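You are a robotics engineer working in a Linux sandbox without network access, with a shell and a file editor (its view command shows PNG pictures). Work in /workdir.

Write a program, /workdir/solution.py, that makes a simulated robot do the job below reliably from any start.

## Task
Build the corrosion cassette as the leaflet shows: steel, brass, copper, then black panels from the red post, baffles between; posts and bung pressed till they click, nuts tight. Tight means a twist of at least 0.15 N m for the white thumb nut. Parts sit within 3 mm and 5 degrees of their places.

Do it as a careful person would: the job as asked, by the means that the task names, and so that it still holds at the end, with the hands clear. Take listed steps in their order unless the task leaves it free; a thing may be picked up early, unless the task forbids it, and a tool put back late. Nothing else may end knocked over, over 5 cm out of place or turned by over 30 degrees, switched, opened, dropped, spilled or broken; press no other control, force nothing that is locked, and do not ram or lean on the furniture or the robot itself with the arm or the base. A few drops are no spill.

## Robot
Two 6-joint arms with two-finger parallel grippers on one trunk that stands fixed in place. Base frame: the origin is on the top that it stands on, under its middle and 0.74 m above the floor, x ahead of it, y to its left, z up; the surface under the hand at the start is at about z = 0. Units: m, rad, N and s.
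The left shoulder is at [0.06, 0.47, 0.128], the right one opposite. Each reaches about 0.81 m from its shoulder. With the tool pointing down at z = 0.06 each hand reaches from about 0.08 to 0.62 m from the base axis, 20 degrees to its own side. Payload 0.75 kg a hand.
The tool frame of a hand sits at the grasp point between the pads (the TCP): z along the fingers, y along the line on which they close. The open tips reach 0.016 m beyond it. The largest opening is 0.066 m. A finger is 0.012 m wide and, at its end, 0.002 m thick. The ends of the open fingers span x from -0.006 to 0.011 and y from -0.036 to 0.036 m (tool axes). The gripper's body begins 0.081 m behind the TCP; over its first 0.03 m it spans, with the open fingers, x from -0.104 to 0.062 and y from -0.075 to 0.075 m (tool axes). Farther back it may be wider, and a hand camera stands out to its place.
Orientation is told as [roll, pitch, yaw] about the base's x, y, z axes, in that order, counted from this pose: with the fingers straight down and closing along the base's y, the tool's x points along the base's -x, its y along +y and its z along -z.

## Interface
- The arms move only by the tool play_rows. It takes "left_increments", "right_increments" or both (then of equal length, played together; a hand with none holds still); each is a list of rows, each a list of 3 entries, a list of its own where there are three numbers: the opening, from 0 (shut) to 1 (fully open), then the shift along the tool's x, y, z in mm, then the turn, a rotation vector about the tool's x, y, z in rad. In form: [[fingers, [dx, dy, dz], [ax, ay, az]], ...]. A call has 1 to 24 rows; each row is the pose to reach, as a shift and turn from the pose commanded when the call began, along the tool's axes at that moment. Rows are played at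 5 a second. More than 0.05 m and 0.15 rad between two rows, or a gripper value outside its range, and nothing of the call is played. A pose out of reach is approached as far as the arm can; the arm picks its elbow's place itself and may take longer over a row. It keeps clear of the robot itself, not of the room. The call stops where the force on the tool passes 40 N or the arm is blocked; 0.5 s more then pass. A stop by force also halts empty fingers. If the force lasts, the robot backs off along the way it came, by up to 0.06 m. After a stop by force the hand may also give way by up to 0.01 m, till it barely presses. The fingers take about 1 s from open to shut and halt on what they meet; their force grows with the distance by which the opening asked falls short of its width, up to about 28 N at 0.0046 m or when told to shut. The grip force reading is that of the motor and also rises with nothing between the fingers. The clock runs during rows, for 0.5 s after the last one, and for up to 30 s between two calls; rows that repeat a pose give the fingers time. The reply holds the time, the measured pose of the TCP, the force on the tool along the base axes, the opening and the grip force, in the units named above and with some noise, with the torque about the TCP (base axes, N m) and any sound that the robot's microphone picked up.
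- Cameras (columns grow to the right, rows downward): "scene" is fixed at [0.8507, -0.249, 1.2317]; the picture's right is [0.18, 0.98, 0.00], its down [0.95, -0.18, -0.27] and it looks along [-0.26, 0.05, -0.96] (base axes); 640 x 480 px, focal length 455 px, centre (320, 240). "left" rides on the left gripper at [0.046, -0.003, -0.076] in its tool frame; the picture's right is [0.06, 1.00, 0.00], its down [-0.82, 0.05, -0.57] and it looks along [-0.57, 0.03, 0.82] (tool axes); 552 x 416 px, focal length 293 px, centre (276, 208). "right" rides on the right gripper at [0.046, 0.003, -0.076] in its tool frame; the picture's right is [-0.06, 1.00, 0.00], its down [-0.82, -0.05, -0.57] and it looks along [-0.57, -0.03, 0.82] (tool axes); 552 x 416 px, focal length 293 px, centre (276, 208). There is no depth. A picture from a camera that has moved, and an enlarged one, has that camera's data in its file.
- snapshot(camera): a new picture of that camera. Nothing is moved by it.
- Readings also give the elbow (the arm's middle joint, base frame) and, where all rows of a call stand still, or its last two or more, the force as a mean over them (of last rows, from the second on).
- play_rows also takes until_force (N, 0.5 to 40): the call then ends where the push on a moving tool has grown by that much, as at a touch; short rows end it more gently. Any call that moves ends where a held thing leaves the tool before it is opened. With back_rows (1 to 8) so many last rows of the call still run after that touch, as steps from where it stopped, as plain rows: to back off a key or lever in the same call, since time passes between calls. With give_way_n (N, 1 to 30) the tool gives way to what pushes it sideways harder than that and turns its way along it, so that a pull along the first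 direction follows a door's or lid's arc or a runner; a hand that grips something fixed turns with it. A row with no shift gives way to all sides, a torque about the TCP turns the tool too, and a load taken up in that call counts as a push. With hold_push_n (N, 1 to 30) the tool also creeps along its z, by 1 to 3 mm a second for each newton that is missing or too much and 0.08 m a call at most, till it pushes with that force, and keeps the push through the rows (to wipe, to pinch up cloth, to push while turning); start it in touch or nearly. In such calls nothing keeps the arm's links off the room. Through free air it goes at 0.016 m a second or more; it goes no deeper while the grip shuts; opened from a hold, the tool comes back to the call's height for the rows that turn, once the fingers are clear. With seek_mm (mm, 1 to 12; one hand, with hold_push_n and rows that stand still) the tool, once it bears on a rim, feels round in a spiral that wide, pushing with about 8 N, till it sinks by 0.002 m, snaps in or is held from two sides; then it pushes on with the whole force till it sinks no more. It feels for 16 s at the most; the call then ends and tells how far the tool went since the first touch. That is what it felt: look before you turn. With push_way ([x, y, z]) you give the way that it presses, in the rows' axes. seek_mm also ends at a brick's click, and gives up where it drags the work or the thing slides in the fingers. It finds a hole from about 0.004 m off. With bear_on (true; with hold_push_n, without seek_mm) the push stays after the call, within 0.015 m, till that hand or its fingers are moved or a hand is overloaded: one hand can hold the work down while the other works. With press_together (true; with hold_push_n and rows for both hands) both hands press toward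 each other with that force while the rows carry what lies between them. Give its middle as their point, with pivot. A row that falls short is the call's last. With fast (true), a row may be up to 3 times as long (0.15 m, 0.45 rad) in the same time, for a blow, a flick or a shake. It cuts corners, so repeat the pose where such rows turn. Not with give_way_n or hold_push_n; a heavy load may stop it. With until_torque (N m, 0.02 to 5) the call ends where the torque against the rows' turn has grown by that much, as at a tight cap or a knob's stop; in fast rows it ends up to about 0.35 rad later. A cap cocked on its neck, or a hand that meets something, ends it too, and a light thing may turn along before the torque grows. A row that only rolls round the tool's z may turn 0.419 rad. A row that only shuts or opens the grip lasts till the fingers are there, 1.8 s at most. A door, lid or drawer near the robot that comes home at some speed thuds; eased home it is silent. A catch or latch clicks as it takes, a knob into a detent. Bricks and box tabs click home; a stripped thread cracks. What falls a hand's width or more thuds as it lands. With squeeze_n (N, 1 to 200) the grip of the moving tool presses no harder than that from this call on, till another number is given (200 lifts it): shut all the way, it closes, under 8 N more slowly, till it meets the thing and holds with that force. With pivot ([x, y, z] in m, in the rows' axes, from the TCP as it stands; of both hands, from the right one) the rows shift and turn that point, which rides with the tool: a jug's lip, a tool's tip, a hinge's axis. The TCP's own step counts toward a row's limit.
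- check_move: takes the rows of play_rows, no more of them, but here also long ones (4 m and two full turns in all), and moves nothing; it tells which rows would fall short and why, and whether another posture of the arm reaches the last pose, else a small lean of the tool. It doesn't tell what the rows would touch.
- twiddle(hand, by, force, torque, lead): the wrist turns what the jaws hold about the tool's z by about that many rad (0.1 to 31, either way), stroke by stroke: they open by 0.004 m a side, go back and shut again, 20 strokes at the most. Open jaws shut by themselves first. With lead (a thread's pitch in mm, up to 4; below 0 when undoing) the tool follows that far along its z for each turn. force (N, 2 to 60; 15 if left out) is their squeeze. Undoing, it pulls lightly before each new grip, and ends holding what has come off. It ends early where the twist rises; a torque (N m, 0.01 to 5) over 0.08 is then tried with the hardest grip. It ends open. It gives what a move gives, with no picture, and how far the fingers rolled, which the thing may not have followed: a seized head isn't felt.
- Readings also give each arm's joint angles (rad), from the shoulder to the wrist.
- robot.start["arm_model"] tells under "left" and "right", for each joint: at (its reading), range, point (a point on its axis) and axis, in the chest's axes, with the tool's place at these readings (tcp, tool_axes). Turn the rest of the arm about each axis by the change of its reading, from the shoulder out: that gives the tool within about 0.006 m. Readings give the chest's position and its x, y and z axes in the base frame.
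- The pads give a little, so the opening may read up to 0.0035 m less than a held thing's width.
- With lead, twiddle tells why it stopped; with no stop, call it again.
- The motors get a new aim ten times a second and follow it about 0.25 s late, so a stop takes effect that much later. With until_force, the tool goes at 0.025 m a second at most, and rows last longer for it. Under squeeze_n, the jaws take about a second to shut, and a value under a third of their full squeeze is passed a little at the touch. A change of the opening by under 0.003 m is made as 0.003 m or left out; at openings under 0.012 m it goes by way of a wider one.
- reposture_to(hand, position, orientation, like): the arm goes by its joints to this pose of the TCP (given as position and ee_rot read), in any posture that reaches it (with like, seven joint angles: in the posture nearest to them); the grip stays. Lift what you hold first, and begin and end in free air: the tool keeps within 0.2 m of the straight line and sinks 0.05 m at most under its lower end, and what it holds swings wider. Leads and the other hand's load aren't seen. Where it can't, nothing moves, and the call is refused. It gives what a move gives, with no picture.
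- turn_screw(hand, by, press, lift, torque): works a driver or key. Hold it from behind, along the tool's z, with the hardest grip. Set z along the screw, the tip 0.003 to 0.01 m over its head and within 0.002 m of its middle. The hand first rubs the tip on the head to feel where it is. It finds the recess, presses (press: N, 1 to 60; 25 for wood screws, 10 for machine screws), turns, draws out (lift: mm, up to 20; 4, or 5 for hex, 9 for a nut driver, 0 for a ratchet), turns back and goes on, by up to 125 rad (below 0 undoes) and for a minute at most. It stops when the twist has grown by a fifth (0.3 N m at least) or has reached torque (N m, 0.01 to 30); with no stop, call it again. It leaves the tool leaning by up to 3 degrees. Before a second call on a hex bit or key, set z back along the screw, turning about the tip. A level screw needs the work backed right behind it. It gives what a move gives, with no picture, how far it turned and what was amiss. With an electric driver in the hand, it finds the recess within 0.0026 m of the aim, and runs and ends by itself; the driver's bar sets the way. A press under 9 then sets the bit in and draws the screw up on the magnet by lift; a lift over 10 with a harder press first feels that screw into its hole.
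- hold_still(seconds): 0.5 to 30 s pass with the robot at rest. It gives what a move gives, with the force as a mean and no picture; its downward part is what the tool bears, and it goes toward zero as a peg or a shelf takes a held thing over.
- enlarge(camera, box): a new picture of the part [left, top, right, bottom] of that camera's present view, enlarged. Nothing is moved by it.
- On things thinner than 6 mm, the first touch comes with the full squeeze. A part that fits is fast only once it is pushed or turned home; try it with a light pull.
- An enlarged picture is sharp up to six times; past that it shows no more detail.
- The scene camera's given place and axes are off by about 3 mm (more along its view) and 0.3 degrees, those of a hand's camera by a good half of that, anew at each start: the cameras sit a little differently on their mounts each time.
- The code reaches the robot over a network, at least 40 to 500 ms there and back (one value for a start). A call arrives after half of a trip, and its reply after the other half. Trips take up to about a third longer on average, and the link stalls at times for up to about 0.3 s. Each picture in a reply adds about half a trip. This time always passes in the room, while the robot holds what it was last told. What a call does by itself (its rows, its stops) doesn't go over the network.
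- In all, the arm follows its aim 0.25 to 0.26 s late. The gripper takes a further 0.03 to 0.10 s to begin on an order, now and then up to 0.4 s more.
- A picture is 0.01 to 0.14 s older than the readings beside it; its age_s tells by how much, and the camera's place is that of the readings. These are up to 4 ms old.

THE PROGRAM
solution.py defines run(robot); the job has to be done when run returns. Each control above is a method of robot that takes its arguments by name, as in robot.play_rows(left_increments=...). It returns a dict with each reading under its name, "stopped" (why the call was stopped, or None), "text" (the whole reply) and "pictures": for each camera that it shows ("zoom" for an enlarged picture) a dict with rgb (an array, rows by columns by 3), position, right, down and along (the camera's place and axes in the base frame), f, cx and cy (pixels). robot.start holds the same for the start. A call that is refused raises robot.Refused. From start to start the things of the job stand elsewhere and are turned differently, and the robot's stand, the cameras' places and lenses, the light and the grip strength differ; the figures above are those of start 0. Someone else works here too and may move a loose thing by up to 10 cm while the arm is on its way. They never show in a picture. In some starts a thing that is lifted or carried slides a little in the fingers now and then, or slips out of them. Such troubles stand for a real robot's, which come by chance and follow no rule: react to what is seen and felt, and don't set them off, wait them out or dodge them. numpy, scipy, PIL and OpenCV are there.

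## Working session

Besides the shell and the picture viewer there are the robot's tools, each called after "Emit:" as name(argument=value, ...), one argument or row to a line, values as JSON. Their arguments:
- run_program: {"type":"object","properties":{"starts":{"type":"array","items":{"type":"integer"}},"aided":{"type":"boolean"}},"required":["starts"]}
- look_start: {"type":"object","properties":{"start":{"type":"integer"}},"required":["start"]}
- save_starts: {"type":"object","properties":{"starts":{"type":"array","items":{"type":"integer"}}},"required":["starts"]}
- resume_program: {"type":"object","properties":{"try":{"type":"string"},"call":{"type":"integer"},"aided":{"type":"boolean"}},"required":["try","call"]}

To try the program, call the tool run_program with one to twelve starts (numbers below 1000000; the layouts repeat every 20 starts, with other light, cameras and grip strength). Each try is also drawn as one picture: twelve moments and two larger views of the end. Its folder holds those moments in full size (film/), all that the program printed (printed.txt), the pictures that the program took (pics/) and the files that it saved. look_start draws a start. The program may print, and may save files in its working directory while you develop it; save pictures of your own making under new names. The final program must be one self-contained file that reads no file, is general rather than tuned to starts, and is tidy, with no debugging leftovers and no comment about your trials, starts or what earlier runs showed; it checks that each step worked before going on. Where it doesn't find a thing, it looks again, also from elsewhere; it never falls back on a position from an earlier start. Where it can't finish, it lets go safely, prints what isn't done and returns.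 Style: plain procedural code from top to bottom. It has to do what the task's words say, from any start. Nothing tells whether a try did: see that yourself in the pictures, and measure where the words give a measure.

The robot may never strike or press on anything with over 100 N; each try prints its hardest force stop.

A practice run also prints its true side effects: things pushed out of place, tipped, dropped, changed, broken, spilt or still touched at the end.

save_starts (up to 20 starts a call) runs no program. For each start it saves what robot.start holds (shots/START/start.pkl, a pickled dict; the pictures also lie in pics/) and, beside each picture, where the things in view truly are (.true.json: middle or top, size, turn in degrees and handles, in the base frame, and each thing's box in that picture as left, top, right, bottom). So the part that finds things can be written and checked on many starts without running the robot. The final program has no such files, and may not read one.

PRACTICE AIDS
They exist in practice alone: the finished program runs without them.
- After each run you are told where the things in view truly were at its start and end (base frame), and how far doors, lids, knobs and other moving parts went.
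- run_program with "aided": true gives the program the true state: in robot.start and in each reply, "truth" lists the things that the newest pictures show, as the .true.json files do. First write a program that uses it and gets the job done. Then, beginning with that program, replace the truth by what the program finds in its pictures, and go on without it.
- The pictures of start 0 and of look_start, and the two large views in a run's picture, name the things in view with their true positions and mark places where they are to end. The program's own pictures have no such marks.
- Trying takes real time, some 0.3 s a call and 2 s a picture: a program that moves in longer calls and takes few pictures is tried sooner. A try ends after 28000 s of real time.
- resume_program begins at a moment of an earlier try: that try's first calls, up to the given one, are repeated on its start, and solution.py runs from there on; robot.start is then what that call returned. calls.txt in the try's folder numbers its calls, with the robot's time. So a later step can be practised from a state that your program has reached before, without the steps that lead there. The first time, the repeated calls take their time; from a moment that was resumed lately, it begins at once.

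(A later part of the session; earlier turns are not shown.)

```bash
cd /workdir/dev; cat p0_geom.py p1_shapes.py p2_parts.py
```

```text
import cv2
import numpy as np
from scipy.ndimage import distance_transform_edt
from scipy.optimize import linear_sum_assignment
from scipy.spatial import ConvexHull, cKDTree
from scipy.spatial.transform import Rotation

MM = 0.001
X, Y, Z = np.eye(3)
DOWN = np.diag([-1.0, 1.0, -1.0])
RANDOM = np.random.default_rng(0)


# ---------------------------------------------------------------- frames

def unit(v):
    v = np.asarray(v, float)
    return v / np.maximum(np.linalg.norm(v, axis=-1, keepdims=True), 1e-12)


def rot(vector):
    return Rotation.from_rotvec(vector).as_matrix()


def turn(axis, degrees):
    return rot(unit(axis) * np.radians(degrees))


def rotvec(R):
    return Rotation.from_matrix(R).as_rotvec()


def frame(R=np.eye(3), p=(0, 0, 0)):
    T = np.zeros(np.broadcast_shapes(np.shape(R)[:-2], np.shape(p)[:-1]) + (4, 4))
    T[..., :3, :3], T[..., :3, 3], T[..., 3, 3] = R, p, 1
    return T


def shift(x, y, z):
    """A frame shifted by so many millimetres."""
    return frame(p=np.array([x, y, z]) * MM)


def moved(T, d):
    return frame(T[..., :3, :3], T[..., :3, 3] + d)


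def inv(T):
    back = np.swapaxes(T[..., :3, :3], -1, -2)
    return frame(back, -(back @ T[..., :3, 3:])[..., 0])


def apply(T, points):
    """Points carried by one frame, or by each of a stack of frames."""
    if T.ndim == 2:
        return np.asarray(points) @ T[:3, :3].T + T[:3, 3]
    return points @ np.swapaxes(T[..., :3, :3], -1, -2) + T[..., None, :3, 3]


def adjoint(T):
    """Takes a small step in the axes of T to a motion of the whole room."""
    R = T[:3, :3]
    return np.block([[R, np.cross(np.eye(3), T[:3, 3]) @ R], [np.zeros((3, 3)), R]])


def step_of(T):
    return np.r_[T[:3, 3], rotvec(T[:3, :3])]


def frame_of(step):
    return frame(rot(step[3:]), step[:3])


def between(A, B, s):
    return A @ frame_of(s * step_of(inv(A) @ B))


def angle(a, b):
    return np.degrees(np.arccos(np.clip(unit(a) @ unit(b), -1, 1)))


def swing(a, b):
    """The shortest rotation that takes direction a to direction b."""
    return turn(np.cross(a, b), angle(a, b))


def heading(v):
    return np.degrees(np.arctan2(v[1], v[0]))


# ---------------------------------------------------------------- shapes (given in millimetres)

def solid(corners, lined=True):
    """A convex body: its corners, its face planes and its sharp edges."""
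    corners = np.array(corners, float) * MM
    planes = ConvexHull(corners).equations
    planes = planes[np.unique(np.round(planes, 6) + 0.0, axis=0, return_index=True)[1]]
    on = np.abs(corners @ planes[:, :3].T + planes[:, 3]) < 1e-7
    lines = []
    for i in range(len(corners) if lined else 0):
        for j in range(i):
            faces = planes[on[i] & on[j], :3]
            if len(faces) == 2:
                lines.append((corners[i], corners[j]))
    return dict(corners=corners, planes=planes, lines=lines)


def box(x0, x1, y0, y1, z0, z1, lined=True):
    return solid([(x, y, z) for x in (x0, x1) for y in (y0, y1) for z in (z0, z1)], lined)


def ring_points(radius, z, x=0.0, y=0.0, n=16):
    a = np.arange(n) * 2 * np.pi / n
    return np.c_[x + radius * np.cos(a), y + radius * np.sin(a), np.full(n, float(z))]


def circle(radius, z, x=0.0, y=0.0):
    return outline(ring_points(radius, z, x, y, 8 * max(4, round(radius))))


def outline(corners):
    corners = np.array(corners, float) * MM
    return list(zip(corners, np.roll(corners, -1, 0)))


def square(half, z, x=0.0, y=0.0):
    return outline([(x + a * half, y + b * half, z) for a, b in ((1, 1), (1, -1), (-1, -1), (-1, 1))])


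def rod(radius, z0, z1, x=0.0, y=0.0):
    """An upright cylinder; its side lines depend on where it is seen from."""
    body = solid(np.r_[ring_points(radius, z0, x, y), ring_points(radius, z1, x, y)], False)
    body["lines"] = circle(radius, z0, x, y) + circle(radius, z1, x, y)
    body["rod"] = np.array([radius, z0, z1, x, y]) * MM
    return body


def shape(solids, marks=()):
    """A rigid thing: solids that hide what is behind them, and points along its true edges."""
    planes = np.zeros((len(solids), max(len(s["planes"]) for s in solids), 4))
    planes[:, :, 3] = -1
    for k, s in enumerate(solids):
        planes[k, :len(s["planes"])] = s["planes"]
    lines = [line for s in solids for line in s["lines"]]
    points, ways, marked = [np.zeros((0, 3))], [np.zeros((0, 3))], [np.zeros(0, bool)]
    for k, (a, b) in enumerate(lines + list(marks)):
        n = max(1, round(np.linalg.norm(b - a) / MM))
        points.append(a + np.outer((np.arange(n) + 0.5) / n, b - a))
        ways.append(np.tile(unit(b - a), (n, 1)))
        marked.append(np.full(n, k >= len(lines)))
    points, ways, marked = np.concatenate(points), np.concatenate(ways), np.concatenate(marked)
    u = unit(np.cross(ways, [0.31, 0.53, 0.79]))
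    filled = np.zeros(len(points))
    for a in np.arange(24) * np.pi / 12:
        probe = points + 0.2 * MM * (np.cos(a) * u + np.sin(a) * np.cross(ways, u))
        filled += ((planes[:, :, :3] @ probe.T + planes[:, :, 3:]) < 0).all(1).any(0)
    keep = marked | ((np.abs(filled - 12) > 1) & (filled < 22))
    bounds = np.array([[s["corners"].min(0), s["corners"].max(0)] for s in solids])
    return dict(solids=solids, planes=planes, points=points[keep], ways=ways[keep], bounds=bounds,
                corners=np.concatenate([s["corners"] for s in solids]), rods=[s["rod"] for s in solids if "rod" in s])


def skin(form, spacing):
    """Points spread over the surface of a shape, about so many millimetres apart."""
    points = []
    for body in form["solids"]:
        for a, b, c in body["corners"][ConvexHull(body["corners"]).simplices]:
            n = int(2 * max(np.linalg.norm(b - a), np.linalg.norm(c - a), np.linalg.norm(c - b)) / (spacing * MM)) + 1
            i, j = np.triu_indices(n + 1)
            points.append(a + np.outer(i, b - a) / n + np.outer(j - i, c - a) / n)
    points = np.concatenate([form["corners"]] + points)
    return points[np.sort(np.unique(np.floor(points / (spacing * MM) + 0.37), axis=0, return_index=True)[1])]


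def gap_to(form, points):
    """About how far points are from a shape; below zero they are inside."""
    points = points.astype(np.float32)
    return np.min([(points @ body["planes"][:, :3].T.astype(np.float32) + body["planes"][:, 3].astype(np.float32)).max(-1)
                   for body in form["solids"]], 0)


# ---------------------------------------------------------------- the kit

def tooth(x0, x1, y0, y1, z0, z1):
    outline_xz = ((x0, z0), (x1, z0), (x1, z1 - 3), (x1 - 2, z1), (x0 + 2, z1), (x0, z1 - 3))
    return solid([(x, y, z) for y in (y0, y1) for x, z in outline_xz])


def comb(slots, end, y0, y1, z0, z1):
    sides = [-end] + [x + side * 1.9 for x in slots for side in (-1, 1)] + [end]
    return [tooth(a, b, y0, y1, z0, z1) for a, b in zip(sides[::2], sides[1::2])]


def tag_holder(x, y, z):
    profile = ((1.9, 0), (6.2, 0), (6.2, 10.7), (4.1, 13.7), (3.9, 13.7), (1.9, 10.7))
    walls = [solid([(x + end, y + side * b, z + c) for end in (-21, 21) for b, c in profile]) for side in (-1, 1)]
    return walls + [box(x + a, x + a + 3, y - 6.4, y + 6.4, z, z + 13.7) for a in (-24, 21)]


def fingertip(side):
    body = solid([(x, side * y, z) for x, y, z in (
        (7.5, 0.05, 16.6), (-1.7, 0, 15.3), (7.5, 2.05, 16.6), (-1.7, 2, 15.3),
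        (16.1, 17.45, -23.4), (16.1, 3.65, -23.4), (-16.3, 3.95, -23.4), (-16.3, 16.15, -23.4))])
    return shape([dict(body, lines=[(a, b) for a, b in body["lines"] if max(a[2], b[2]) > 0])])


SLOTS = range(-100, 101, 20)
RACK_SLOTS = [(x, y) for y in (75, 0, -75) for x in (-63, -21, 21, 63)]
CUPS = ((-120.6, 52), (-58.6, 52))

BASE = shape(
    [box(-170, 170, -64, 64, 0, 18)] + tag_holder(70, -52, 18)
    + [rod(3, 18, 30.6, x, y) for x in (-119, 119) for y in (-24, 24)],
    [line for x in (-148, 148) for line in circle(16.85, 18, x) + circle(10, 18, x) + square(5.6, 18, x)]
    + circle(11.85, 18, -80, -48) + circle(7, 18, -80, -48))
RAIL = shape(
    [box(-127, -111, -7, 7, 0, 22), box(111, 127, -7, 7, 0, 22), box(-111, 111, -2, 7, 0, 8),
     solid([(x, y, z) for x in (-111, 111) for y, z in ((-7, 0), (-7, 22), (-4, 22), (-2, 19.7), (-2, 0))])]
    + comb(SLOTS, 111, -2, 7, 8, 21.9), circle(4.4, 22, -119) + circle(4.4, 22, 119))
PANEL = shape([box(-1.5, 1.5, -25, 25, 0, 60)])
TAG = shape([box(-20, 20, -1.5, 1.5, 0, 42)])
POST = shape([box(-5, 5, -5, 5, -13, 0), rod(9, 0, 69), rod(4, 69, 94.5)])
KEEPER = shape([box(-160, 160, -10, 10, 0, 12)], circle(5.4, 12, -148) + circle(5.4, 12, 148))
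NUT = shape([rod(9, 0, 8), rod(13.7, 8, 20), rod(12.75, 19, 21)], circle(4.25, 21.05))
BUNG = shape([rod(4, -9, -7), rod(5, -8, 0), rod(9, 0, 15), rod(8, 14, 16)])
RACK = shape([box(-94.4, 94.4, -135, 194, 0, 6)] + tag_holder(30, 152, 6)
             + [t for y in (-75, 0, 75) for t in comb((-63, -21, 21, 63), 75, y - 18, y + 18, 6, 20.2)])
BOARD = shape([box(-160.3, 169, -104.4, 84.6, 0, 6), rod(8.5, 6, 20, 123, 52)] + [rod(11.5, 6, 20, x, y) for x, y in CUPS])
SHEET = frame(turn(Y, -30))
LEAFLET = shape([solid(apply(SHEET, [(x, y, z) for x in (-3, 0) for y in (-210, 210) for z in (1, 298)]))])

FINGER_SECTIONS = ((16, -1.7, 7.5, 0, 2.1), (-35.5, -22.5, 21.5, 6, 25.5), (-56, -27, 26, 8, 27))
FINGERS = [shape([solid([(x, side * y, z) for z, x0, x1, y0, y1 in FINGER_SECTIONS for x in (x0, x1) for y in (y0, y1)]),
                  box(-19, 18, side * 8, side * 27.5, -77, -56)]) for side in (-1, 1)]
FINGERTIPS = [fingertip(side) for side in (-1, 1)]
GRIPPER = shape([box(-20, 18, -75, 75, -101, -77), box(-20, -6, -75, 75, -77, -71), box(-40, 28, -23, 23, -137, -86), box(18, 44, -5, 5, -93, -84),
                 solid([(x, y, z) for y in (-11, 11) for x, z in ((40, -84), (53, -75), (62, -87), (49, -96))]),
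                 solid([(x, y, z) for y in (-24, 24) for x, z in ((-104, -94), (-117, -117), (-76, -138), (-66, -113))]),
                 box(-76, -40, -15, 15, -136, -113), box(-30, 30, -30, 30, -215, -137)])
LINKS = [shape([box(-28, 28, -35, 35, -25, length + 25)]) for length in (306, 300)]
FOOT = shape([rod(110, 0, 15), rod(75, 15, 90)])
```

```bash
cd /workdir/dev; cat p3_vision.py p4_state.py
```

```text
# ---------------------------------------------------------------- pictures

def camera_frame(picture):
    R = np.array([picture["right"], picture["down"], picture["along"]], float).T
    u, _, v = np.linalg.svd(R)
    return frame(u @ v, picture["position"])


def tone_of(rgb):
    return np.log(rgb.astype(np.float32) + 25)


def view_of(picture, T):
    """A picture with its lens and with the camera's frame T."""
    rgb = np.asarray(picture["rgb"])[:, :, :3]
    return dict(rgb=rgb, tone=tone_of(rgb), T=T, f=picture["f"],
                centre=np.array([picture["cx"] - 0.5, picture["cy"] - 0.5]), blurred={})


def project(view, points):
    c = apply(inv(view["T"]), points)
    return view["centre"] + view["f"] * c[..., :2] / np.maximum(c[..., 2:], 1e-3)


def on_level(view, pixels, z):
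    """Where the rays through these pixels meet the height z."""
    flat = (np.asarray(pixels, float) - view["centre"]) / view["f"]
    rays = np.concatenate([flat, np.ones(flat.shape[:-1] + (1,))], -1) @ view["T"][:3, :3].T
    return view["T"][:3, 3] + rays * (z - view["T"][2, 3]) / np.minimum(rays[..., 2:], -1e-3)


def inside(view, pixels, border=3):
    height, width = view["rgb"].shape[:2]
    return ((pixels > border) & (pixels < [width - 1 - border, height - 1 - border])).all(-1)


def sample(image, pixels):
    flat = pixels.reshape(-1, pixels.shape[-2], 2).astype(np.float32)
    out = cv2.remap(image, flat[..., 0], flat[..., 1], cv2.INTER_LINEAR, borderMode=cv2.BORDER_REPLICATE)
    return out.reshape(pixels.shape[:-1] + (-1,))


def hidden(points, eye, things, grow=-0.08 * MM):
    """Which points are cut off from the eye by any of the (shape, frame) pairs."""
    out = np.zeros(len(points), bool)
    for form, T in things:
        p, e = apply(inv(T), points), apply(inv(T), eye)
        d = e - p
        d[np.abs(d) < 1e-9] = 1e-9
        for planes, (low, high) in zip(form["planes"], form["bounds"]):
            a, b = (low - abs(grow) - p) / d, (high + abs(grow) - p) / d
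            near = np.flatnonzero(~out & (np.minimum(a, b).max(1).clip(0) < np.maximum(a, b).min(1).clip(None, 1)))
            if len(near):
                gap = p[near] @ planes[:, :3].T + planes[:, 3] - grow
                rate = d[near] @ planes[:, :3].T + 1e-15
                t = -gap / rate
                out[near] = np.where(rate < 0, t, 0).max(1).clip(0) < np.where(rate > 0, t, 1).min(1).clip(None, 1)
    return out


def edges_of(things, eye):
    """Points and directions along the edges of the (shape, frame) pairs, as seen from the eye."""
    points, ways = [], []
    for form, T in things:
        p, w = [form["points"]], [form["ways"]]
        e = apply(inv(T), eye)
        for radius, z0, z1, x, y in form["rods"]:
            far = np.hypot(e[0] - x, e[1] - y)
            for sign in (-1, 1) if far > 1.2 * radius else ():
                a = np.arctan2(e[1] - y, e[0] - x) + sign * np.arccos(radius / far)
                z = np.arange(z0 + 0.5 * MM, z1, MM)
                p.append(np.c_[np.full(len(z), x + radius * np.cos(a)), np.full(len(z), y + radius * np.sin(a)), z])
                w.append(np.tile(Z, (len(z), 1)))
        points.append(apply(T, np.concatenate(p)))
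        ways.append(np.concatenate(w) @ T[:3, :3].T)
    return np.concatenate(points), np.concatenate(ways)


def visible_edges(view, things, screens, most):
    """Edge points of the things that the view should show, with their directions."""
    eye = view["T"][:3, 3]
    points, ways = edges_of(things, eye)
    pixels = project(view, points)
    keep = inside(view, pixels) & ((points - eye) @ view["T"][:3, 2] > 0.02)
    keep &= np.linalg.norm(np.cross(ways, unit(points - eye)), axis=1) > 0.25
    order = np.flatnonzero(keep)
    order = order[np.random.default_rng(1).permutation(len(order))]
    order = order[np.sort(np.unique(np.c_[pixels[order] // 3, np.round(2 * ways[order])], axis=0, return_index=True)[1])]
    order = order[:4 * most]
    order = order[~hidden(points[order], eye, things)]
    order = order[~hidden(points[order], eye, screens, 1.0 * MM)][:most]
    return points[order], ways[order]


def edge_profiles(view, points, ways, T, reach):
    """Across each edge point: how sharply the picture changes, and how a step of frame T moves the point."""
    pixels = project(view, points)
    along = unit(project(view, points + 0.1 * MM * ways) - pixels)
    across = np.c_[-along[:, 1], along[:, 0]]
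    pitch = max(0.5, reach / 14)
    offsets = np.arange(-16, 17) * pitch
    blur = round(max(0.7, 0.7 * pitch), 1)
    if blur not in view["blurred"]:
        view["blurred"][blur] = cv2.GaussianBlur(view["tone"], (0, 0), blur)
    grid = pixels[:, None] + offsets[None, :, None] * across[:, None]
    span = max(1.5, pitch) * along[:, None]
    before, middle, after = (sample(view["blurred"][blur], grid + s * span) for s in (-1, 0, 1))
    mean = (before + middle + after) / 3
    change = (mean[:, 2:] - mean[:, :-2]) / (2 * pitch)
    drift = (after - before)[:, 1:-1] / (2 * max(1.5, pitch))
    size = [np.sqrt(c.mean(2) ** 2 + 4 * c.var(2)) * blur for c in (change, drift)]
    strength = np.maximum(size[0] - size[1], 0) * inside(view, grid[:, 1:-1], 1)
    arms = points - T[:3, 3]
    moves = [np.tile(a, (len(points), 1)) for a in T[:3, :3].T] + [np.cross(a, arms) for a in T[:3, :3].T]
    rates = np.stack([((project(view, points + 1e-5 * m) - pixels) * across).sum(1) / 1e-5 for m in moves], 1)
    return strength, offsets[1:-1], rates, pixels


def edge_peaks(strength, offsets):
    """The crests of the profiles: their exact offsets, and weights that saturate with contrast."""
    a, b, c = strength[:, :-2], strength[:, 1:-1], strength[:, 2:]
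    crest = (b > a) & (b >= c) & (b > 0.004)
    where = offsets[1:-1] + (offsets[1] - offsets[0]) * 0.5 * (c - a) / np.maximum(2 * b - a - c, 1e-9) * crest
    return where, crest * b ** 2 / (b ** 2 + 0.016 ** 2) * (b / (b.max(1, keepdims=True) + 1e-9)) ** 0.3


def votes(pixels, ways):
    """Neighbours along an edge err together, so they share one vote; thus a short edge is not outvoted by a long one."""
    cells = np.c_[pixels // 64, np.round(2 * np.abs(ways))]
    _, group, sizes = np.unique(cells, axis=0, return_inverse=True, return_counts=True)
    return 1.5 / (2 + sizes[group.ravel()])


def fit(views, parts, guess, spread, screens=(), search=True, most=350):
    """Fit the frame of a rigid group of (shape, local frame) pairs to the edges in the views.

    spread is the covariance of the guess, as a step in its own axes. Returns the frame, the
    information that the edges gave, the share of them that was found and their number."""
    values, vectors = np.linalg.eigh(spread)
    root = vectors * np.sqrt(np.maximum(values, 1e-12))
    T, z, left = guess, np.zeros(6), np.eye(6)
    share, count = 0.0, 0
    for stage in range(5):
        things = [(form, T @ local) for form, local in parts]
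        rows = []
        for view in views:
            points, ways = visible_edges(view, things, screens, most)
            if len(points) < 4:
                continue
            rates = edge_profiles(view, points, ways, T, 7)[2] @ root
            doubt = np.percentile(np.linalg.norm(rates @ left, axis=1), 80)
            reach = np.clip(2.5 * doubt, 7, 70)
            strength, offsets, _, pixels = edge_profiles(view, points, ways, T, reach)
            rows.append(edge_peaks(strength, offsets) + (rates, np.full(len(points), offsets[1] - offsets[0]), votes(pixels, ways)))
        if not rows:
            return guess, np.zeros((6, 6)), 0.0, 0
        where, weight, rates, pitch, trust = (np.concatenate(column) for column in zip(*rows))
        boost = min(len(pitch), 60) / trust.sum()
        dz = np.zeros(6)
        if search and stage < 2:
            grid = np.arange(-16, 17)
            table = (weight[:, :, None] * np.exp(-0.5 * ((where / pitch[:, None])[:, :, None] - grid) ** 2)).max(1)
            pool = RANDOM.normal(size=(2500, 6)) @ left.T
            pool[0] = 0
            for size in (0.4, 0.25, 0.15, 0.08, 0):
                slots = np.clip(np.rint(pool @ (rates / pitch[:, None]).T).astype(int) + 16, 0, 32)
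                score = 2 * boost * table[np.arange(len(pitch)), slots] @ trust - 0.5 * ((z + pool) ** 2).sum(1)
                best = pool[np.argsort(-score)[:30]]
                pool = np.r_[best, np.repeat(best, 25, 0) + size * RANDOM.normal(size=(750, 6)) @ left.T]
            dz = best[0]
        for width in (2.5, 2.0, 1.6, 1.6, 1.6) if stage < 4 else (1.6, 1.6, 1.6):
            miss = where - (rates @ dz)[:, None]
            near = weight * np.exp(-0.5 * (miss / (width * pitch[:, None])) ** 2)
            total = near.sum(1)
            pull = (near * miss).sum(1) / (total + 1e-9)
            sure = min(boost, 1) * trust * total / (total + 0.15) / (1.2 * pitch) ** 2
            knowledge = (rates * sure[:, None]).T @ rates + np.eye(6)
            dz = dz + np.linalg.solve(knowledge, rates.T @ (sure * pull) - z - dz)
        share, count = float(np.average(near.max(1) > 0.15, weights=trust)), len(pitch)
        z = z + dz
        T = guess @ frame_of(root @ z)
        left = np.linalg.cholesky(np.linalg.inv(knowledge) * 9 + np.eye(6) * 0.3 ** (2 * stage + 2))
    back = np.linalg.inv(root)
    return T, back.T @ (knowledge - np.eye(6)) @ back, share, count


# ---------------------------------------------------------------- the arms

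HANDS = ("left", "right")
OTHER = {"left": "right", "right": "left"}
SIDE = {"left": 1, "right": -1}
UPPER, FORE, TOOL, CRANK = 0.3059, 0.300, 0.1997, 0.1963
LOWEST = np.array([-2.6, -1.2, 0.33, -2.8, 0.3, -2.93])
HIGHEST = np.array([2.6, 1.36, 2.7, 2.8, 2.1, 2.93])
ARM = {}
LINK = {}


def about(axis, angles):
    c, s = np.cos(angles)[..., None, None], np.sin(angles)[..., None, None]
    return c * np.eye(3) + s * np.cross(np.eye(3), axis) + (1 - c) * np.outer(axis, axis)


def chain(hand, q):
    """For joint angles q (waist, shoulder, elbow, forearm, wrist, roll): tool frame, elbow, wrist and axes."""
    q = np.asarray(q, float)
    waist = about(Z, q[..., 0])
    upper = waist @ about(Y, q[..., 1])
    fore = upper @ about(Y, q[..., 2]) @ about(Z, q[..., 3])
    tool = fore @ about(Y, q[..., 4]) @ about(Z, q[..., 5])
    elbow = ARM[hand]["shoulder"] + UPPER * upper[..., 2]
    wrist = elbow + FORE * fore[..., 2]
    axes = (waist[..., 2], waist[..., 1], waist[..., 1], fore[..., 2], fore[..., 1], tool[..., 2])
    return frame(tool, wrist + TOOL * tool[..., 2]), elbow, wrist, axes


def tool_at(hand, q):
    return chain(hand, q)[0]


def joint_motions(hand, q):
    """The motion of the tool for a unit turn of each joint."""
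    _, elbow, wrist, axes = chain(hand, q)
    points = 2 * [ARM[hand]["shoulder"]] + [elbow] + 3 * [wrist]
    return np.array([np.r_[np.cross(p, a), a] for p, a in zip(points, axes)]).T


def joints_for(hand, T):
    """Joint angles for one tool frame or a stack of them; out of reach, the elbow comes out straight."""
    w = T[..., :3, 3] - TOOL * T[..., :3, 2] - ARM[hand]["shoulder"]
    waist = np.arctan2(w[..., 1], w[..., 0])
    bend = np.arccos(np.clip(((w ** 2).sum(-1) - UPPER ** 2 - FORE ** 2) / (2 * UPPER * FORE), -1, 1))
    lean = np.arctan2(np.hypot(w[..., 0], w[..., 1]), w[..., 2])
    lean = lean - np.arctan2(FORE * np.sin(bend), UPPER + FORE * np.cos(bend))
    M = about(Y, -lean - bend) @ about(Z, -waist) @ T[..., :3, :3]
    return np.stack([waist, lean, bend, np.arctan2(M[..., 1, 2], M[..., 0, 2]), np.arccos(np.clip(M[..., 2, 2], -1, 1)),
                     np.arctan2(M[..., 2, 1], -M[..., 2, 0])], -1)


def leeway(q):
    """How far the nearest joint is from the end of its useful range."""
    return np.minimum(q - LOWEST, HIGHEST - q).min(-1)


def take_readings(reply):
    """Keep a reply, and the joint angles that agree best with its joint and pose readings."""
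    LINK["reply"] = reply
    for hand in HANDS:
        r, sign = reply[hand + "_joint angles"], -SIDE[hand]
        q = np.array([sign * r[0], r[1] + CRANK, r[3] - CRANK, sign * r[4], r[5], sign * r[6]])
        read = frame(Rotation.from_euler("xyz", reply[hand + "_ee_rot"]).as_matrix() @ DOWN, reply[hand + "_position"])
        T, weights = tool_at(hand, q), np.array([10, 10, 10, 1, 1, 1])
        J = weights[:, None] * (adjoint(inv(T)) @ joint_motions(hand, q))
        q = q + np.linalg.solve(J.T @ J + np.eye(6), J.T @ (weights * step_of(inv(T) @ read)))
        ARM[hand].update(q=q, read=read, width=reply[hand + "_width"])


# ---------------------------------------------------------------- belief: one Kalman filter over all frames

NODES = {}
BELIEF = dict(P=np.zeros((0, 0)))


def doubt(millimetres, degrees):
    return np.diag(np.r_[np.ones(3) * millimetres * MM, np.radians(np.ones(3) * degrees)] ** 2)


def upright_doubt(T, millimetres, degrees):
    """A doubt that is given along the room's axes, as a step in the axes of T."""
    back = np.kron(np.eye(2), T[:3, :3].T)
    return back @ doubt(np.array(millimetres), np.array(degrees)) @ back.T


FLEX = doubt(1.0, 0.3)


def set_node(name, T, spread, parent=None, **more):
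    """Begin anew with a frame of which nothing else is known."""
    if name not in NODES:
        size = len(BELIEF["P"])
        BELIEF["P"] = np.pad(BELIEF["P"], (0, 6))
        NODES[name] = dict(at=slice(size, size + 6))
    node, P = NODES[name], BELIEF["P"]
    node.update(T=T, parent=parent, **more)
    P[node["at"]], P[:, node["at"]] = 0, 0
    P[node["at"], node["at"]] = spread


def loosen(name, spread):
    BELIEF["P"][NODES[name]["at"], NODES[name]["at"]] += spread


def joints(hand):
    """The joint angles as they truly are."""
    return ARM[hand]["q"] + NODES[hand + " joints"]["offsets"]


def where(name):
    if name is None:
        return np.eye(4)
    node = NODES[name]
    return (tool_at(name, joints(name)) if name in HANDS else where(node["parent"])) @ node["T"]


def sway(name):
    """How a frame moves in the room with each entry of the belief."""
    if name is None:
        return np.zeros((6, len(BELIEF["P"])))
    J = sway(NODES[name]["parent"])
    J[:, NODES[name]["at"]] += adjoint(where(name))
    if name in HANDS:
        J[:, NODES[name + " joints"]["at"]] += joint_motions(name, joints(name))
    return J


def sway_against(name, other):
    return adjoint(inv(where(name))) @ (sway(name) - sway(other))


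def spread_against(name, other):
    H = sway_against(name, other)
    return H @ BELIEF["P"] @ H.T


def learn(H, information, pull):
    """Take in a measurement of H times the belief, given by its information matrix and vector."""
    P = BELIEF["P"]
    gain = P @ H.T @ np.linalg.inv(np.eye(len(H)) + information @ H @ P @ H.T)
    change = gain @ pull
    P = P - gain @ information @ H @ P
    BELIEF["P"] = (P + P.T) / 2
    for node in NODES.values():
        if "offsets" in node:
            node["offsets"] = node["offsets"] + change[node["at"]]
        else:
            node["T"] = node["T"] @ frame_of(change[node["at"]])


def assume(name, other, T, spread):
    """Take in that a frame stands at T against another, within the given spread."""
    information = np.linalg.inv(spread)
    learn(sway_against(name, other), information, information @ step_of(inv(where(name)) @ where(other) @ T))


def attach(name, parent):
    """From now on a frame rides with another one (or with the room)."""
    node, H, P = NODES[name], sway_against(name, parent), BELIEF["P"]
    node.update(T=inv(where(parent)) @ where(name), parent=parent)
    P[node["at"]] = H @ P
    P[:, node["at"]] = P @ H.T


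def forget_flex(hand, before):
    """What the arm bends beyond its joint offsets holds only near one posture."""
    step = step_of(inv(before) @ ARM[hand]["read"])
    keep = np.exp(-(np.linalg.norm(step[:3]) / 0.5 + np.linalg.norm(step[3:]) / 2.0))
    node, P = NODES[hand], BELIEF["P"]
    node["T"] = frame_of(keep * step_of(node["T"]))
    P[node["at"]] *= keep
    P[:, node["at"]] *= keep
    loosen(hand, (1 - keep ** 2) * FLEX)


def call(control, **arguments):
    reply = getattr(LINK["robot"], control)(**arguments)
    LINK["clicks"] += any(sound in str(reply.get("heard")) for sound in ("snap", "click"))
    if "left_position" in reply:
        before = {hand: ARM[hand]["read"] for hand in HANDS}
        take_readings(reply)
        for hand in HANDS:
            forget_flex(hand, before[hand])
    return reply


def begin(robot):
    start = robot.start
    LINK.update({"robot": robot, "first pictures": start["pictures"], "clicks": 0})
    NODES.clear()
    BELIEF["P"] = np.zeros((0, 0))
    for hand in HANDS:
        ARM[hand] = dict(shoulder=np.add(start["arm_model"][hand]["point"][1], start["chest position"]),
                         opening=FULL_OPENING, holds=None)
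    take_readings(start)
    set_node("scene lens", camera_frame(start["pictures"]["scene"]), doubt([3, 3, 5], 0.3))
    for hand in HANDS:
        begin_drive(hand)
        set_node(hand + " joints", None, np.diag(np.radians([1.2, 0.6, 0.6, 3, 3, 3]) ** 2), offsets=np.zeros(6))
        set_node(hand, np.eye(4), FLEX)
        ARM[hand]["mount"] = inv(ARM[hand]["read"]) @ camera_frame(start["pictures"][hand])
        set_node(hand + " lens", ARM[hand]["mount"], doubt(1.7, 0.25), hand)
```

```bash
cd /workdir/dev; cat p5_rows.py p5z_kinds.py p6_room.py p6t_travel.py
```

```text
# ---------------------------------------------------------------- moving along given joint angles

FULL_OPENING = 0.066
POSTURE_SAG = np.array([1.5, 4, 4, 2, 3, 2]) * 1e-3
STIFFNESS = np.array([60, 240, 280, 38, 100, 12])
AIM_NOISE = doubt(0.55, 0.13)


class Trouble(Exception):
    """A step did not work out as planned."""


def begin_drive(hand):
    """The aim leads each joint by a sag under its load, a friction band and a part that depends on the posture."""
    arm = ARM[hand]
    arm["lag"] = np.r_[0, -2.7, -2, -10, 0, 0, 2, 6.5, 7, 2, 2.5, 3, np.zeros(6)] * 1e-3
    spread = np.r_[np.zeros(6), 0.1, 0.6, 0.8, 6, 8, 8, 0.7, 1.5, 2, 0.7, 0.8, 0.8] * 1e-3
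    arm["lag spread"] = np.diag(np.r_[spread, POSTURE_SAG] ** 2)
    lose_aim(hand)


def lose_aim(hand):
    arm = ARM[hand]
    arm["lead"] = np.zeros(6)
    arm["aim"] = tool_at(hand, arm["q"] + lag_terms(hand, arm["q"], arm["lead"]) @ arm["lag"])
    arm["lag spread"][:6], arm["lag spread"][:, :6] = 0, 0
    arm["lag spread"][:6, :6] = adjoint(arm["aim"]) @ doubt(5, 0.6) @ adjoint(arm["aim"]).T


def lag_terms(hand, q, lead):
    T, elbow, wrist, _ = chain(hand, q)
    J, load = joint_motions(hand, q), np.zeros(6)
    for weight, point, count in ((6, (ARM[hand]["shoulder"] + 2 * elbow) / 3, 2), (9, (elbow + wrist) / 2, 3),
                                 (8, apply(T, [-0.01, 0, -0.125]), 6)):
        load[:count] -= weight * J[:, :count].T @ np.r_[Z, np.cross(point, Z)]
    return np.c_[np.diag(load), np.diag(lead * (1 + 0.14 * abs(load[1]) * np.eye(6)[1])), np.eye(6)]


def learn_lag(hand, began, free):
    """After a move: where each joint stands in its friction band and, in free air, what its lag really is."""
    arm = ARM[hand]
    q, P = arm["q"], arm["lag spread"]
    keep = np.exp(-np.linalg.norm(q - began) / 1.2) * 0.99
    arm["lag"][12:] *= keep
    P[18:] *= keep
    P[:, 18:] *= keep
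    P[18:, 18:] += np.diag((1 - keep ** 2) * POSTURE_SAG ** 2)
    lag = joints_for(hand, arm["aim"]) - q
    sag = lag_terms(hand, q, np.zeros(6)) @ arm["lag"]
    band = lag_terms(hand, q, np.ones(6)) @ arm["lag"] - sag
    slid = (np.abs(q - began) > 0.003) & ((q - began) * arm["lead"] > 0)
    arm["lead"] = np.where(slid, np.sign(q - began), np.clip((lag - sag) / band, -1, 1))
    if free and q[2] > 0.25:
        back = np.linalg.inv(joint_motions(hand, q))
        H = np.c_[-back, lag_terms(hand, q, arm["lead"])]
        noise = back @ adjoint(arm["aim"])
        noise = noise @ AIM_NOISE @ noise.T + np.diag(np.where(np.abs(arm["lead"]) < 1, 1.0, 0.2) ** 2 * band ** 2)
        gain = P @ H.T @ np.linalg.inv(H @ P @ H.T + noise)
        change = gain @ (lag - H[:, 6:] @ arm["lag"])
        arm["aim"] = frame_of(change[:6]) @ arm["aim"]
        arm["lag"] += change[6:]
        arm["lag"][6:12] = np.maximum(arm["lag"][6:12], 1e-3)
        P -= gain @ H @ P


def grips_well(hand, width):
    return max(width - 5 * MM, 0.4 * MM) < ARM[hand]["width"] < width + 3 * MM


def check_grips():
    """A hand whose fingers have come closer than its part is wide has lost it."""
    for hand, arm in ARM.items():
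        if arm["holds"] and arm["width"] < max(0.4 * MM, 0.7 * NODES[arm["holds"]]["width"] - 3 * MM):
            name, arm["holds"] = arm["holds"], None
            attach(name, None)
            NODES[name]["known"] = False
            raise Trouble(f"the {name} has slipped out of the {hand} hand")


def play(hand, path, free=True, **options):
    """Play one row for each set of true joint angles, aiming past sag and friction. Tells why it stopped, if it did."""
    arm = ARM[hand]
    goals = list(np.array(path) - NODES[hand + " joints"]["offsets"])
    while goals:
        at, began, aim, rows = arm["q"], arm["q"], arm["aim"], []
        while goals and len(rows) < 24:
            moving = np.abs(goals[0] - at) > 0.5e-3
            arm["lead"] = np.where(moving, np.sign(goals[0] - at), arm["lead"] * bool(rows))
            at = np.where(moving, goals[0], at)
            way = step_of(inv(aim) @ tool_at(hand, at + lag_terms(hand, at, arm["lead"]) @ arm["lag"]))
            length = max(np.linalg.norm(way[:3]) / 0.047, np.linalg.norm(way[3:]) / 0.14)
            aim = aim @ frame_of(way / np.ceil(max(length, 1)))
            goals = goals[int(length <= 1):]
            step = step_of(inv(arm["aim"]) @ aim)
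            rows.append([arm["opening"] / FULL_OPENING, (step[:3] / MM).tolist(), step[3:].tolist()])
        stopped = call("play_rows", **{hand + "_increments": rows}, **options)["stopped"]
        if stopped:
            lose_aim(hand)
        else:
            arm["aim"] = aim
            learn_lag(hand, began, free and not goals)
        check_grips()
        if stopped:
            return stopped
    return None


def joints_to(hand, T):
    """The true joint angles that bring the true tool to T."""
    return joints_for(hand, T @ inv(NODES[hand]["T"]))


def in_rows(hand, corners, pace=1.0):
    """Joint angles for rows along straight joint-space lines through the corners, eased at both ends."""
    fine = np.concatenate([np.linspace(a, b, 60, endpoint=False) for a, b in zip(corners, corners[1:])] + [corners[-1:]])
    tools = tool_at(hand, fine)
    shifts = np.linalg.norm(np.diff(tools[:, :3, 3], axis=0), axis=1) / 0.03
    turns = np.linalg.norm(rotvec(np.swapaxes(tools[:-1, :3, :3], 1, 2) @ tools[1:, :3, :3]), axis=1) / 0.1
    effort = np.r_[0, np.cumsum(np.maximum(np.maximum(shifts, turns), np.abs(np.diff(fine, axis=0)).max(1) / 0.14))] / pace
    count = int(np.ceil(effort[-1])) + 2
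    steps = np.minimum(1, np.minimum(np.arange(1, count + 1) / 2.5, np.arange(count - 1, -1, -1) / 3) + 0.02)
    marks = np.cumsum(steps) / steps.sum() * effort[-1]
    return np.stack([np.interp(marks, effort, column) for column in fine.T], 1)


def line_to(hand, T, step=0.01):
    """Joint angles for rows along a straight line from where the tool is, with a row of rest at the end."""
    here = where(hand)
    way = step_of(inv(here) @ T)
    count = int(max(np.linalg.norm(way[:3]) / step, np.linalg.norm(way[3:]) / 0.08)) + 1
    return joints_to(hand, np.array([between(here, T, min(1, (k + 1) / count)) for k in range(count + 1)]))


def miss_of(hand, T):
    step = step_of(inv(where(hand)) @ T)
    return max(np.linalg.norm(step[:3]), 0.08 * np.linalg.norm(step[3:]))


def settle(hand, T, within=1.0 * MM, tries=6):
    """Go straight to T in free air and correct until the readings agree."""
    for _ in range(tries):
        if miss_of(hand, T) < within or play(hand, line_to(hand, T)):
            break
    return miss_of(hand, T)


def lean_for(hand, point, force, torque=np.zeros(3)):
    """By how much each soft joint must be aimed past its place to bear on a point with a force and a torque."""
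    return joint_motions(hand, joints(hand)).T @ np.r_[force, torque + np.cross(point, force)] / STIFFNESS


def set_fingers(hand, opening, squeeze=200):
    ARM[hand]["opening"] = float(np.clip(opening, 0, FULL_OPENING))
    row = [ARM[hand]["opening"] / FULL_OPENING, [0, 0, 0], [0, 0, 0]]
    return call("play_rows", **{hand + "_increments": [row] * 3}, squeeze_n=squeeze)


# ---------------------------------------------------------------- how each kind of part can lie and be held

def grips_at(sites, closings, width, tilts, way=-Z, beyond=8, cost=0.0):
    """Tool frames in a part's frame: pads on a site, closing along a line, tilted about that line."""
    out = []
    for site in sites:
        for y in closings:
            for tilt in tilts:
                z = turn(y, tilt) @ way
                G = frame(np.c_[np.cross(y, z), y, z], np.array(site) * MM) @ shift(-3, 0, beyond - 16)
                out.append((G, width * MM, cost + (min(abs(tilt), 180 - abs(tilt)) / 60) ** 2))
    return out


def rim_grips(sites, closings, width, way):
    """Grips with the very fingertips on two edges of a plate, for when it lies on its face."""
    return grips_at(sites, closings, width, range(-60, 61, 20), way, 1.5, width / 6)


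def kind_of(form, symmetry, rolls, depth, crown, grips, drop=0, steady=0, clicks=False, flips=()):
    """A kind of part. It may lie in any of the rolls and can be set down in the first few, as many as are steady.

    It goes into its place by depth, may be let go short of that by drop, and can be pushed on at its crown."""
    points = skin(form, 7)
    grips = [g for g in grips if gap_to(GRIPPER, apply(inv(g[0]), points)).min() > 6 * MM]
    frames, widths, costs = (np.array(column) for column in zip(*grips))
    low, high = points.min(0), points.max(0)
    hull = np.r_[form["corners"][ConvexHull(form["corners"]).vertices], points[RANDOM.permutation(len(points))[:40]]]
    alike = np.array([np.eye(3)] + [turn(Z, a) @ turn(Y, b) for a in (0, 180) for b in flips])
    return dict(form=form, skin=points, hull=hull, middle=(low + high) / 2, size=(high - low).max() / 2,
                alike=frame(alike, (low + high) / 2) @ frame(p=-(low + high) / 2),
                turns=frame(about(Z, np.arange(symmetry) * 2 * np.pi / symmetry)),
                rests=np.array([frame(turn(axis, degrees)) for axis, degrees in rolls]),
                depth=depth * MM, crown=shift(*crown), drop=drop * MM, steady=steady, clicks=clicks,
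                grips=frames, widths=widths, costs=costs)


TILTS = range(-60, 61, 15)
STEEP = range(-90, 91, 15)
UPRIGHT, ON_SIDE, ON_OTHER_SIDE, ON_HEAD = ((X, degrees) for degrees in (0, 90, -90, 180))
KINDS = dict(
    bung=kind_of(BUNG, 24, (ON_SIDE, ON_HEAD, UPRIGHT), 9, (0, 0, 16),
                 grips_at([(0, 0, 9)], [Y], 18, range(-150, 151, 15), beyond=4)
                 + grips_at([(0, 0, 9)], [Y], 18, range(-150, 151, 15), beyond=2, cost=1.5)
                 + grips_at([(0, 0, 3.5)], [Z, -Z], 25, [0], X, 2.5, 3), steady=2, clicks=True),
    rail=kind_of(RAIL, 1, (UPRIGHT, ON_SIDE, ON_OTHER_SIDE, ON_HEAD), 14, (10, 0, 22), [
        grip for x, cost in ((10, 0), (30, 2)) for sites in [[(-x, 0, 13), (x, 0, 13)]] for grip in
        grips_at(sites, [Y, -Y], 14, [*TILTS, 150, 180, -150], cost=cost)
        + [g for way in (Y, -Y) for g in grips_at(np.subtract(sites, [0, 0, 2]), [Z, -Z], 22, (-30, 0, 30), way, 4, cost + 2)]]),
    panel=kind_of(PANEL, 2, ((Y, 90),), 14, (0, 0, 60), grips_at([(0, 0, 50)], [X], 3, TILTS)
                  + grips_at([(0, -13, 50), (0, 13, 50)], [X], 3, STEEP, cost=0.3)
                  + grips_at([(0, 18, 30), (0, 18, 10)], [X], 3, range(-150, -29, 30), cost=4)
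                  + rim_grips([(0, 0, z) for z in (10, 30, 50)], [Y], 50, X)
                  + rim_grips([(0, y, 30) for y in (-15, 0, 15)], [Z], 60, X), flips=(0, 180)),
    post=kind_of(POST, 4, (ON_SIDE, UPRIGHT), 13, (0, 0, 69), [
        grip for z, cost in ((58, 0), (40, 0.5), (22, 1)) for grip in
        grips_at([(0, 0, z)], [turn(Z, a) @ Y for a in (0, 30, 60)], 18, range(-120, 121, 15), beyond=7, cost=cost)], clicks=True),
    keeper=kind_of(KEEPER, 2, (UPRIGHT, ON_SIDE), 26, (0, 0, 12), [
        grip for x, cost in ((0, 0), (15, 0.7), (30, 2.5)) for sites in [[(-x, 0, 7.5), (x, 0, 7.5)]] for grip in
        grips_at(sites, [Y], 20, TILTS, beyond=6.5, cost=cost)
        + [g for way in (Y, -Y) for g in grips_at(np.subtract(sites, [0, 0, 1.5]), [Z], 12, (-30, 0, 30), way, 6, cost + 2)]], drop=4, flips=(0, 180)),
    nut=kind_of(NUT, 24, (UPRIGHT, ON_HEAD, ON_SIDE), 6.5, (0, 0, 21),
                grips_at([(0, 0, 14.5)], [Y], 27.4, range(-180, 180, 15), beyond=6), steady=3),
    tag=kind_of(TAG, 1, (ON_SIDE, ON_OTHER_SIDE), 14, (0, 0, 42),
                grips_at([(x, 0, 35) for x in (-12, 0, 12)], [Y, -Y], 3, STEEP, beyond=6)
                + grips_at([(x, 0, 38) for x in (-16.5, -5.5, 5.5, 16.5)], [Y, -Y], 3, np.linspace(-86, 86, 24), beyond=3.5, cost=1)
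                + grips_at([(0, 0, 35)], [X, -X], 40, (-15, 0, 15), beyond=6, cost=0.5)
                + [grip for way in (Y, -Y) for closings, width in (([X, -X], 40), ([Z, -Z], 42))
                   for grip in rim_grips([(0, 0, 21)], closings, width, way)], drop=7, flips=(0, 90, 180, 270)))


# ---------------------------------------------------------------- the room: what stands where, and how much space is left

GRID_CORNER, GRID_SIZE = np.array([-0.05, -0.8]), (900, 1600)
REACHES = np.array([0, 1, 2, 3, 5, 7, 10, 14, 20, 28, 38, 50, 65, 85], np.int16)
ROOM = {}
FINGER_SKINS = [np.r_[near[near[:, 2] > -20 * MM], far[far[:, 2] <= -20 * MM]]
                for near, far in ((skin(finger, 6), skin(finger, 14)) for finger in FINGERS)]
GRIPPER_SKIN = skin(GRIPPER, 17)
GRIPPER_WAKE = np.concatenate([points[gap_to(GRIPPER, points) > 6 * MM] for back in (20, 45) for points in [GRIPPER_SKIN - back * MM * Z]])
GIRTHS = np.r_[np.full(11, 0.032), np.full(4, 0.04)]


def things(but=(), held=True):
    """The shapes and frames of everything that is known to be there."""
    return [(node["form"], where(name)) for name, node in NODES.items()
            if node.get("known") and name not in but and (held or node["parent"] not in HANDS)]


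def finger_things(hand, forms=FINGERS):
    return [(form, where(hand) @ frame(p=side * ARM[hand]["width"] / 2 * Y)) for form, side in zip(forms, (-1, 1))]


def arm_things(hand):
    _, elbow, wrist, _ = chain(hand, joints(hand))
    ends = ((ARM[hand]["shoulder"], elbow), (elbow, wrist))
    return (finger_things(hand) + [(GRIPPER, where(hand))]
            + [(form, frame(swing(Z, b - a), a)) for form, (a, b) in zip(LINKS, ends)])


def map_room(but=()):
    """Draw the heights of all that stands still, and the greatest height within each of several reaches."""
    heights = np.zeros(GRID_SIZE, np.int16)
    for form, T in things(but, held=False) + [(FOOT, frame(p=ARM[hand]["shoulder"] * [1, 1, 0])) for hand in HANDS]:
        for body in form["solids"]:
            corners = (apply(T, body["corners"])[:, :2] - GRID_CORNER) / MM
            low, high = np.clip([np.floor(corners.min(0)), np.ceil(corners.max(0)) + 1], 0, GRID_SIZE).astype(int)
            cells = np.stack(np.mgrid[low[0]:high[0], low[1]:high[1]], -1) * MM + GRID_CORNER
            normals = body["planes"][:, :3] @ T[:3, :3].T + 1e-9 * Z
            limits = (normals @ T[:3, 3] - body["planes"][:, 3] - cells @ normals[:, :2].T) / normals[:, 2]
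            top, bottom = limits[..., normals[:, 2] > 0].min(-1), limits[..., normals[:, 2] < 0].max(-1)
            patch = heights[low[0]:high[0], low[1]:high[1]]
            patch[:] = np.maximum(patch, np.where(top > bottom, np.rint(top / MM), 0))
    layers = [heights]
    for reach in range(1, REACHES[-1] + 1):
        heights = cv2.dilate(heights, cv2.getStructuringElement(cv2.MORPH_RECT if reach % 2 else cv2.MORPH_CROSS, (3, 3)))
        if reach in REACHES:
            layers.append(heights)
    ROOM["relief"] = np.stack(layers, -1).reshape(-1, len(REACHES))


def relief_at(points):
    cells = np.clip(np.rint((points[..., :2] - GRID_CORNER) / MM).astype(np.int32), 0, np.subtract(GRID_SIZE, 1))
    return ROOM["relief"].take(cells[..., 0] * GRID_SIZE[1] + cells[..., 1], 0)


def room_at(points):
    """About how far each point is from all that stands still; below zero it is inside."""
    above = np.rint(points[..., 2:] / MM).astype(np.int16) - relief_at(points)
    return np.minimum(above, REACHES).max(-1) * MM


def hand_points(opening, wake=False):
    """Points on a hand, in its tool frame, and the room that each needs round it; its wake is where it comes from."""
    fingers = [points + side * min(opening, FULL_OPENING) / 2 * Y for points, side in zip(FINGER_SKINS, (-1, 1))]
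    points = np.concatenate(fingers + [GRIPPER_SKIN] + [GRIPPER_WAKE] * wake)
    return points, np.interp(points[:, 2], [-0.085, -0.055, -0.02], [10 * MM, 4 * MM, 0])


def link_points(hand, q):
    """The middles of balls, of the sizes in GIRTHS, that cover an arm's links."""
    _, elbow, wrist, axes = chain(hand, q)
    shoulder = ARM[hand]["shoulder"]
    return np.stack([shoulder + s * (elbow - shoulder) for s in np.linspace(0.4, 1, 5)]
                    + [elbow + side * 0.027 * axes[2] for side in (-1, 1)]
                    + [elbow + s * (wrist - elbow) for s in np.linspace(0.125, 1, 8)], -2)


def link_room(links):
    above = (links[..., 2:] / MM - relief_at(links)).clip(0, REACHES[-1])
    return (np.hypot(above, 0.87 * REACHES).min(-1) * MM - GIRTHS).min(-1, initial=1)


def load_points(hand):
    """The same as hand_points for the hand as it is now, with what it holds."""
    points, needs = hand_points(max(ARM[hand]["width"], ARM[hand]["opening"]))
    if ARM[hand]["holds"]:
        node = NODES[ARM[hand]["holds"]]
        more = apply(node["T"], node["kind"]["skin"])
        points, needs = np.r_[points, more], np.r_[needs, np.zeros(len(more))]
    return points, needs


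def room_for(hand, q, alone=False):
    """The least room round an arm and its load, the other arm included, at each set of joint angles."""
    points, needs = load_points(hand)
    links, other = link_points(hand, q), OTHER[hand]
    points = apply(tool_at(hand, q), points)
    room = np.concatenate([np.minimum(room_at(points), 0.78 - np.abs(points[..., 1])), np.ones(links.shape[:-1])], -1)
    points = np.concatenate([points, links], -2)
    for cloud, radius in () if alone else ((apply(where(other), load_points(other)[0]), 3 * MM),
                                           (link_points(other, joints(other)), 0.04)):
        near = ((points > cloud.min(0) - 0.11) & (points < cloud.max(0) + 0.11)).all(-1)
        room[near] = np.minimum(room[near], cKDTree(cloud).query(points[near], distance_upper_bound=radius + 0.07)[0] - radius)
    return np.minimum((room - np.r_[needs, GIRTHS]).min(-1), link_room(links))


# ---------------------------------------------------------------- getting about

def strain(q):
    """What a posture costs: an elbow near straight is clumsy, and so is any joint near its end."""
    near_end = np.delete(np.minimum(q - LOWEST, HIGHEST - q), 2, -1).min(-1)
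    cost = np.interp(q[..., 2], [0.33, 0.5, 0.7, 1.0], [6, 2.5, 0.8, 0]) + np.interp(near_end, [0, 0.2], [1.5, 0])
    return np.where(leeway(q) < 0, np.inf, cost)


def resting_posture(hand):
    return np.array([SIDE[hand] * 0.45, -0.3, 2.0, 0, 1.3, 0])


def shortfall(hand, corners):
    """How much room a way through joint space lacks; little is asked for near its ends."""
    path = in_rows(hand, np.array(corners), 0.6)
    path = np.r_[[corners[0]], path]
    room = room_for(hand, path)
    gone = np.r_[0, np.cumsum(np.linalg.norm(np.diff(tool_at(hand, path)[:, :3, 3], axis=0), axis=1))]
    wanted = np.minimum(np.minimum(room[0] + 0.25 * gone, room[-1] + 0.25 * (gone[-1] - gone)) - 3 * MM, 25 * MM)
    return (wanted - room).max()


def route_to(hand, goal):
    """The shortest way with room enough: straight, lifted at either end, or drawn in on the way."""
    start, up, routes = joints(hand), np.eye(6)[1], []
    for first in (0, 0.1, 0.2, 0.35, 0.55):
        for last in (0, 0.1, 0.2, 0.35, 0.55):
            a, b = start - first * up, goal - last * up
            routes.append([start, a, b, goal])
            if first == last:
                routes += [[start, a, (a + b) / 2 + np.array([0, -1, 1, 0, 0, 0]) * tuck, b, goal] for tuck in (0.3, 0.7)]
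                routes += [[start, a, np.r_[p[:k], q[k:]], b, goal] for p, q in ((a, b), (b, a)) for k in (1, 3)]
    routes = [route for route in routes if leeway(np.array(route)).min() >= min(leeway(start), leeway(goal), 0) - 0.05]
    routes.sort(key=lambda route: np.linalg.norm(np.diff(route, axis=0) * [1, 1, 0.7, 0.3, 0.3, 0.2], axis=1).sum())
    best = (np.inf, None)
    for route in routes:
        best = min(best, (shortfall(hand, route), route), key=lambda pair: pair[0])
        if best[0] <= 0:
            break
    return best


def travel(hand, goal, make_way=True):
    """Go to a posture round everything; the other arm makes way if it has to."""
    other = OTHER[hand]
    for _ in range(3):
        if make_way and room_for(hand, goal[None], alone=True)[0] > room_for(hand, goal[None])[0] < 15 * MM:
            rest(other)
        lack, route = route_to(hand, goal)
        if lack > 5 * MM and make_way and np.abs(joints(other) - resting_posture(other)).max() > 0.1:
            rest(other)
            lack, route = route_to(hand, goal)
        if lack > 18 * MM:
            raise Trouble(f"no free way for the {hand} arm")
        if not play(hand, in_rows(hand, np.array(route))):
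            return
    raise Trouble(f"the {hand} arm is held up on its way")


def rest(hand):
    if np.abs(joints(hand) - resting_posture(hand)).max() > 0.05:
        travel(hand, resting_posture(hand), False)
```

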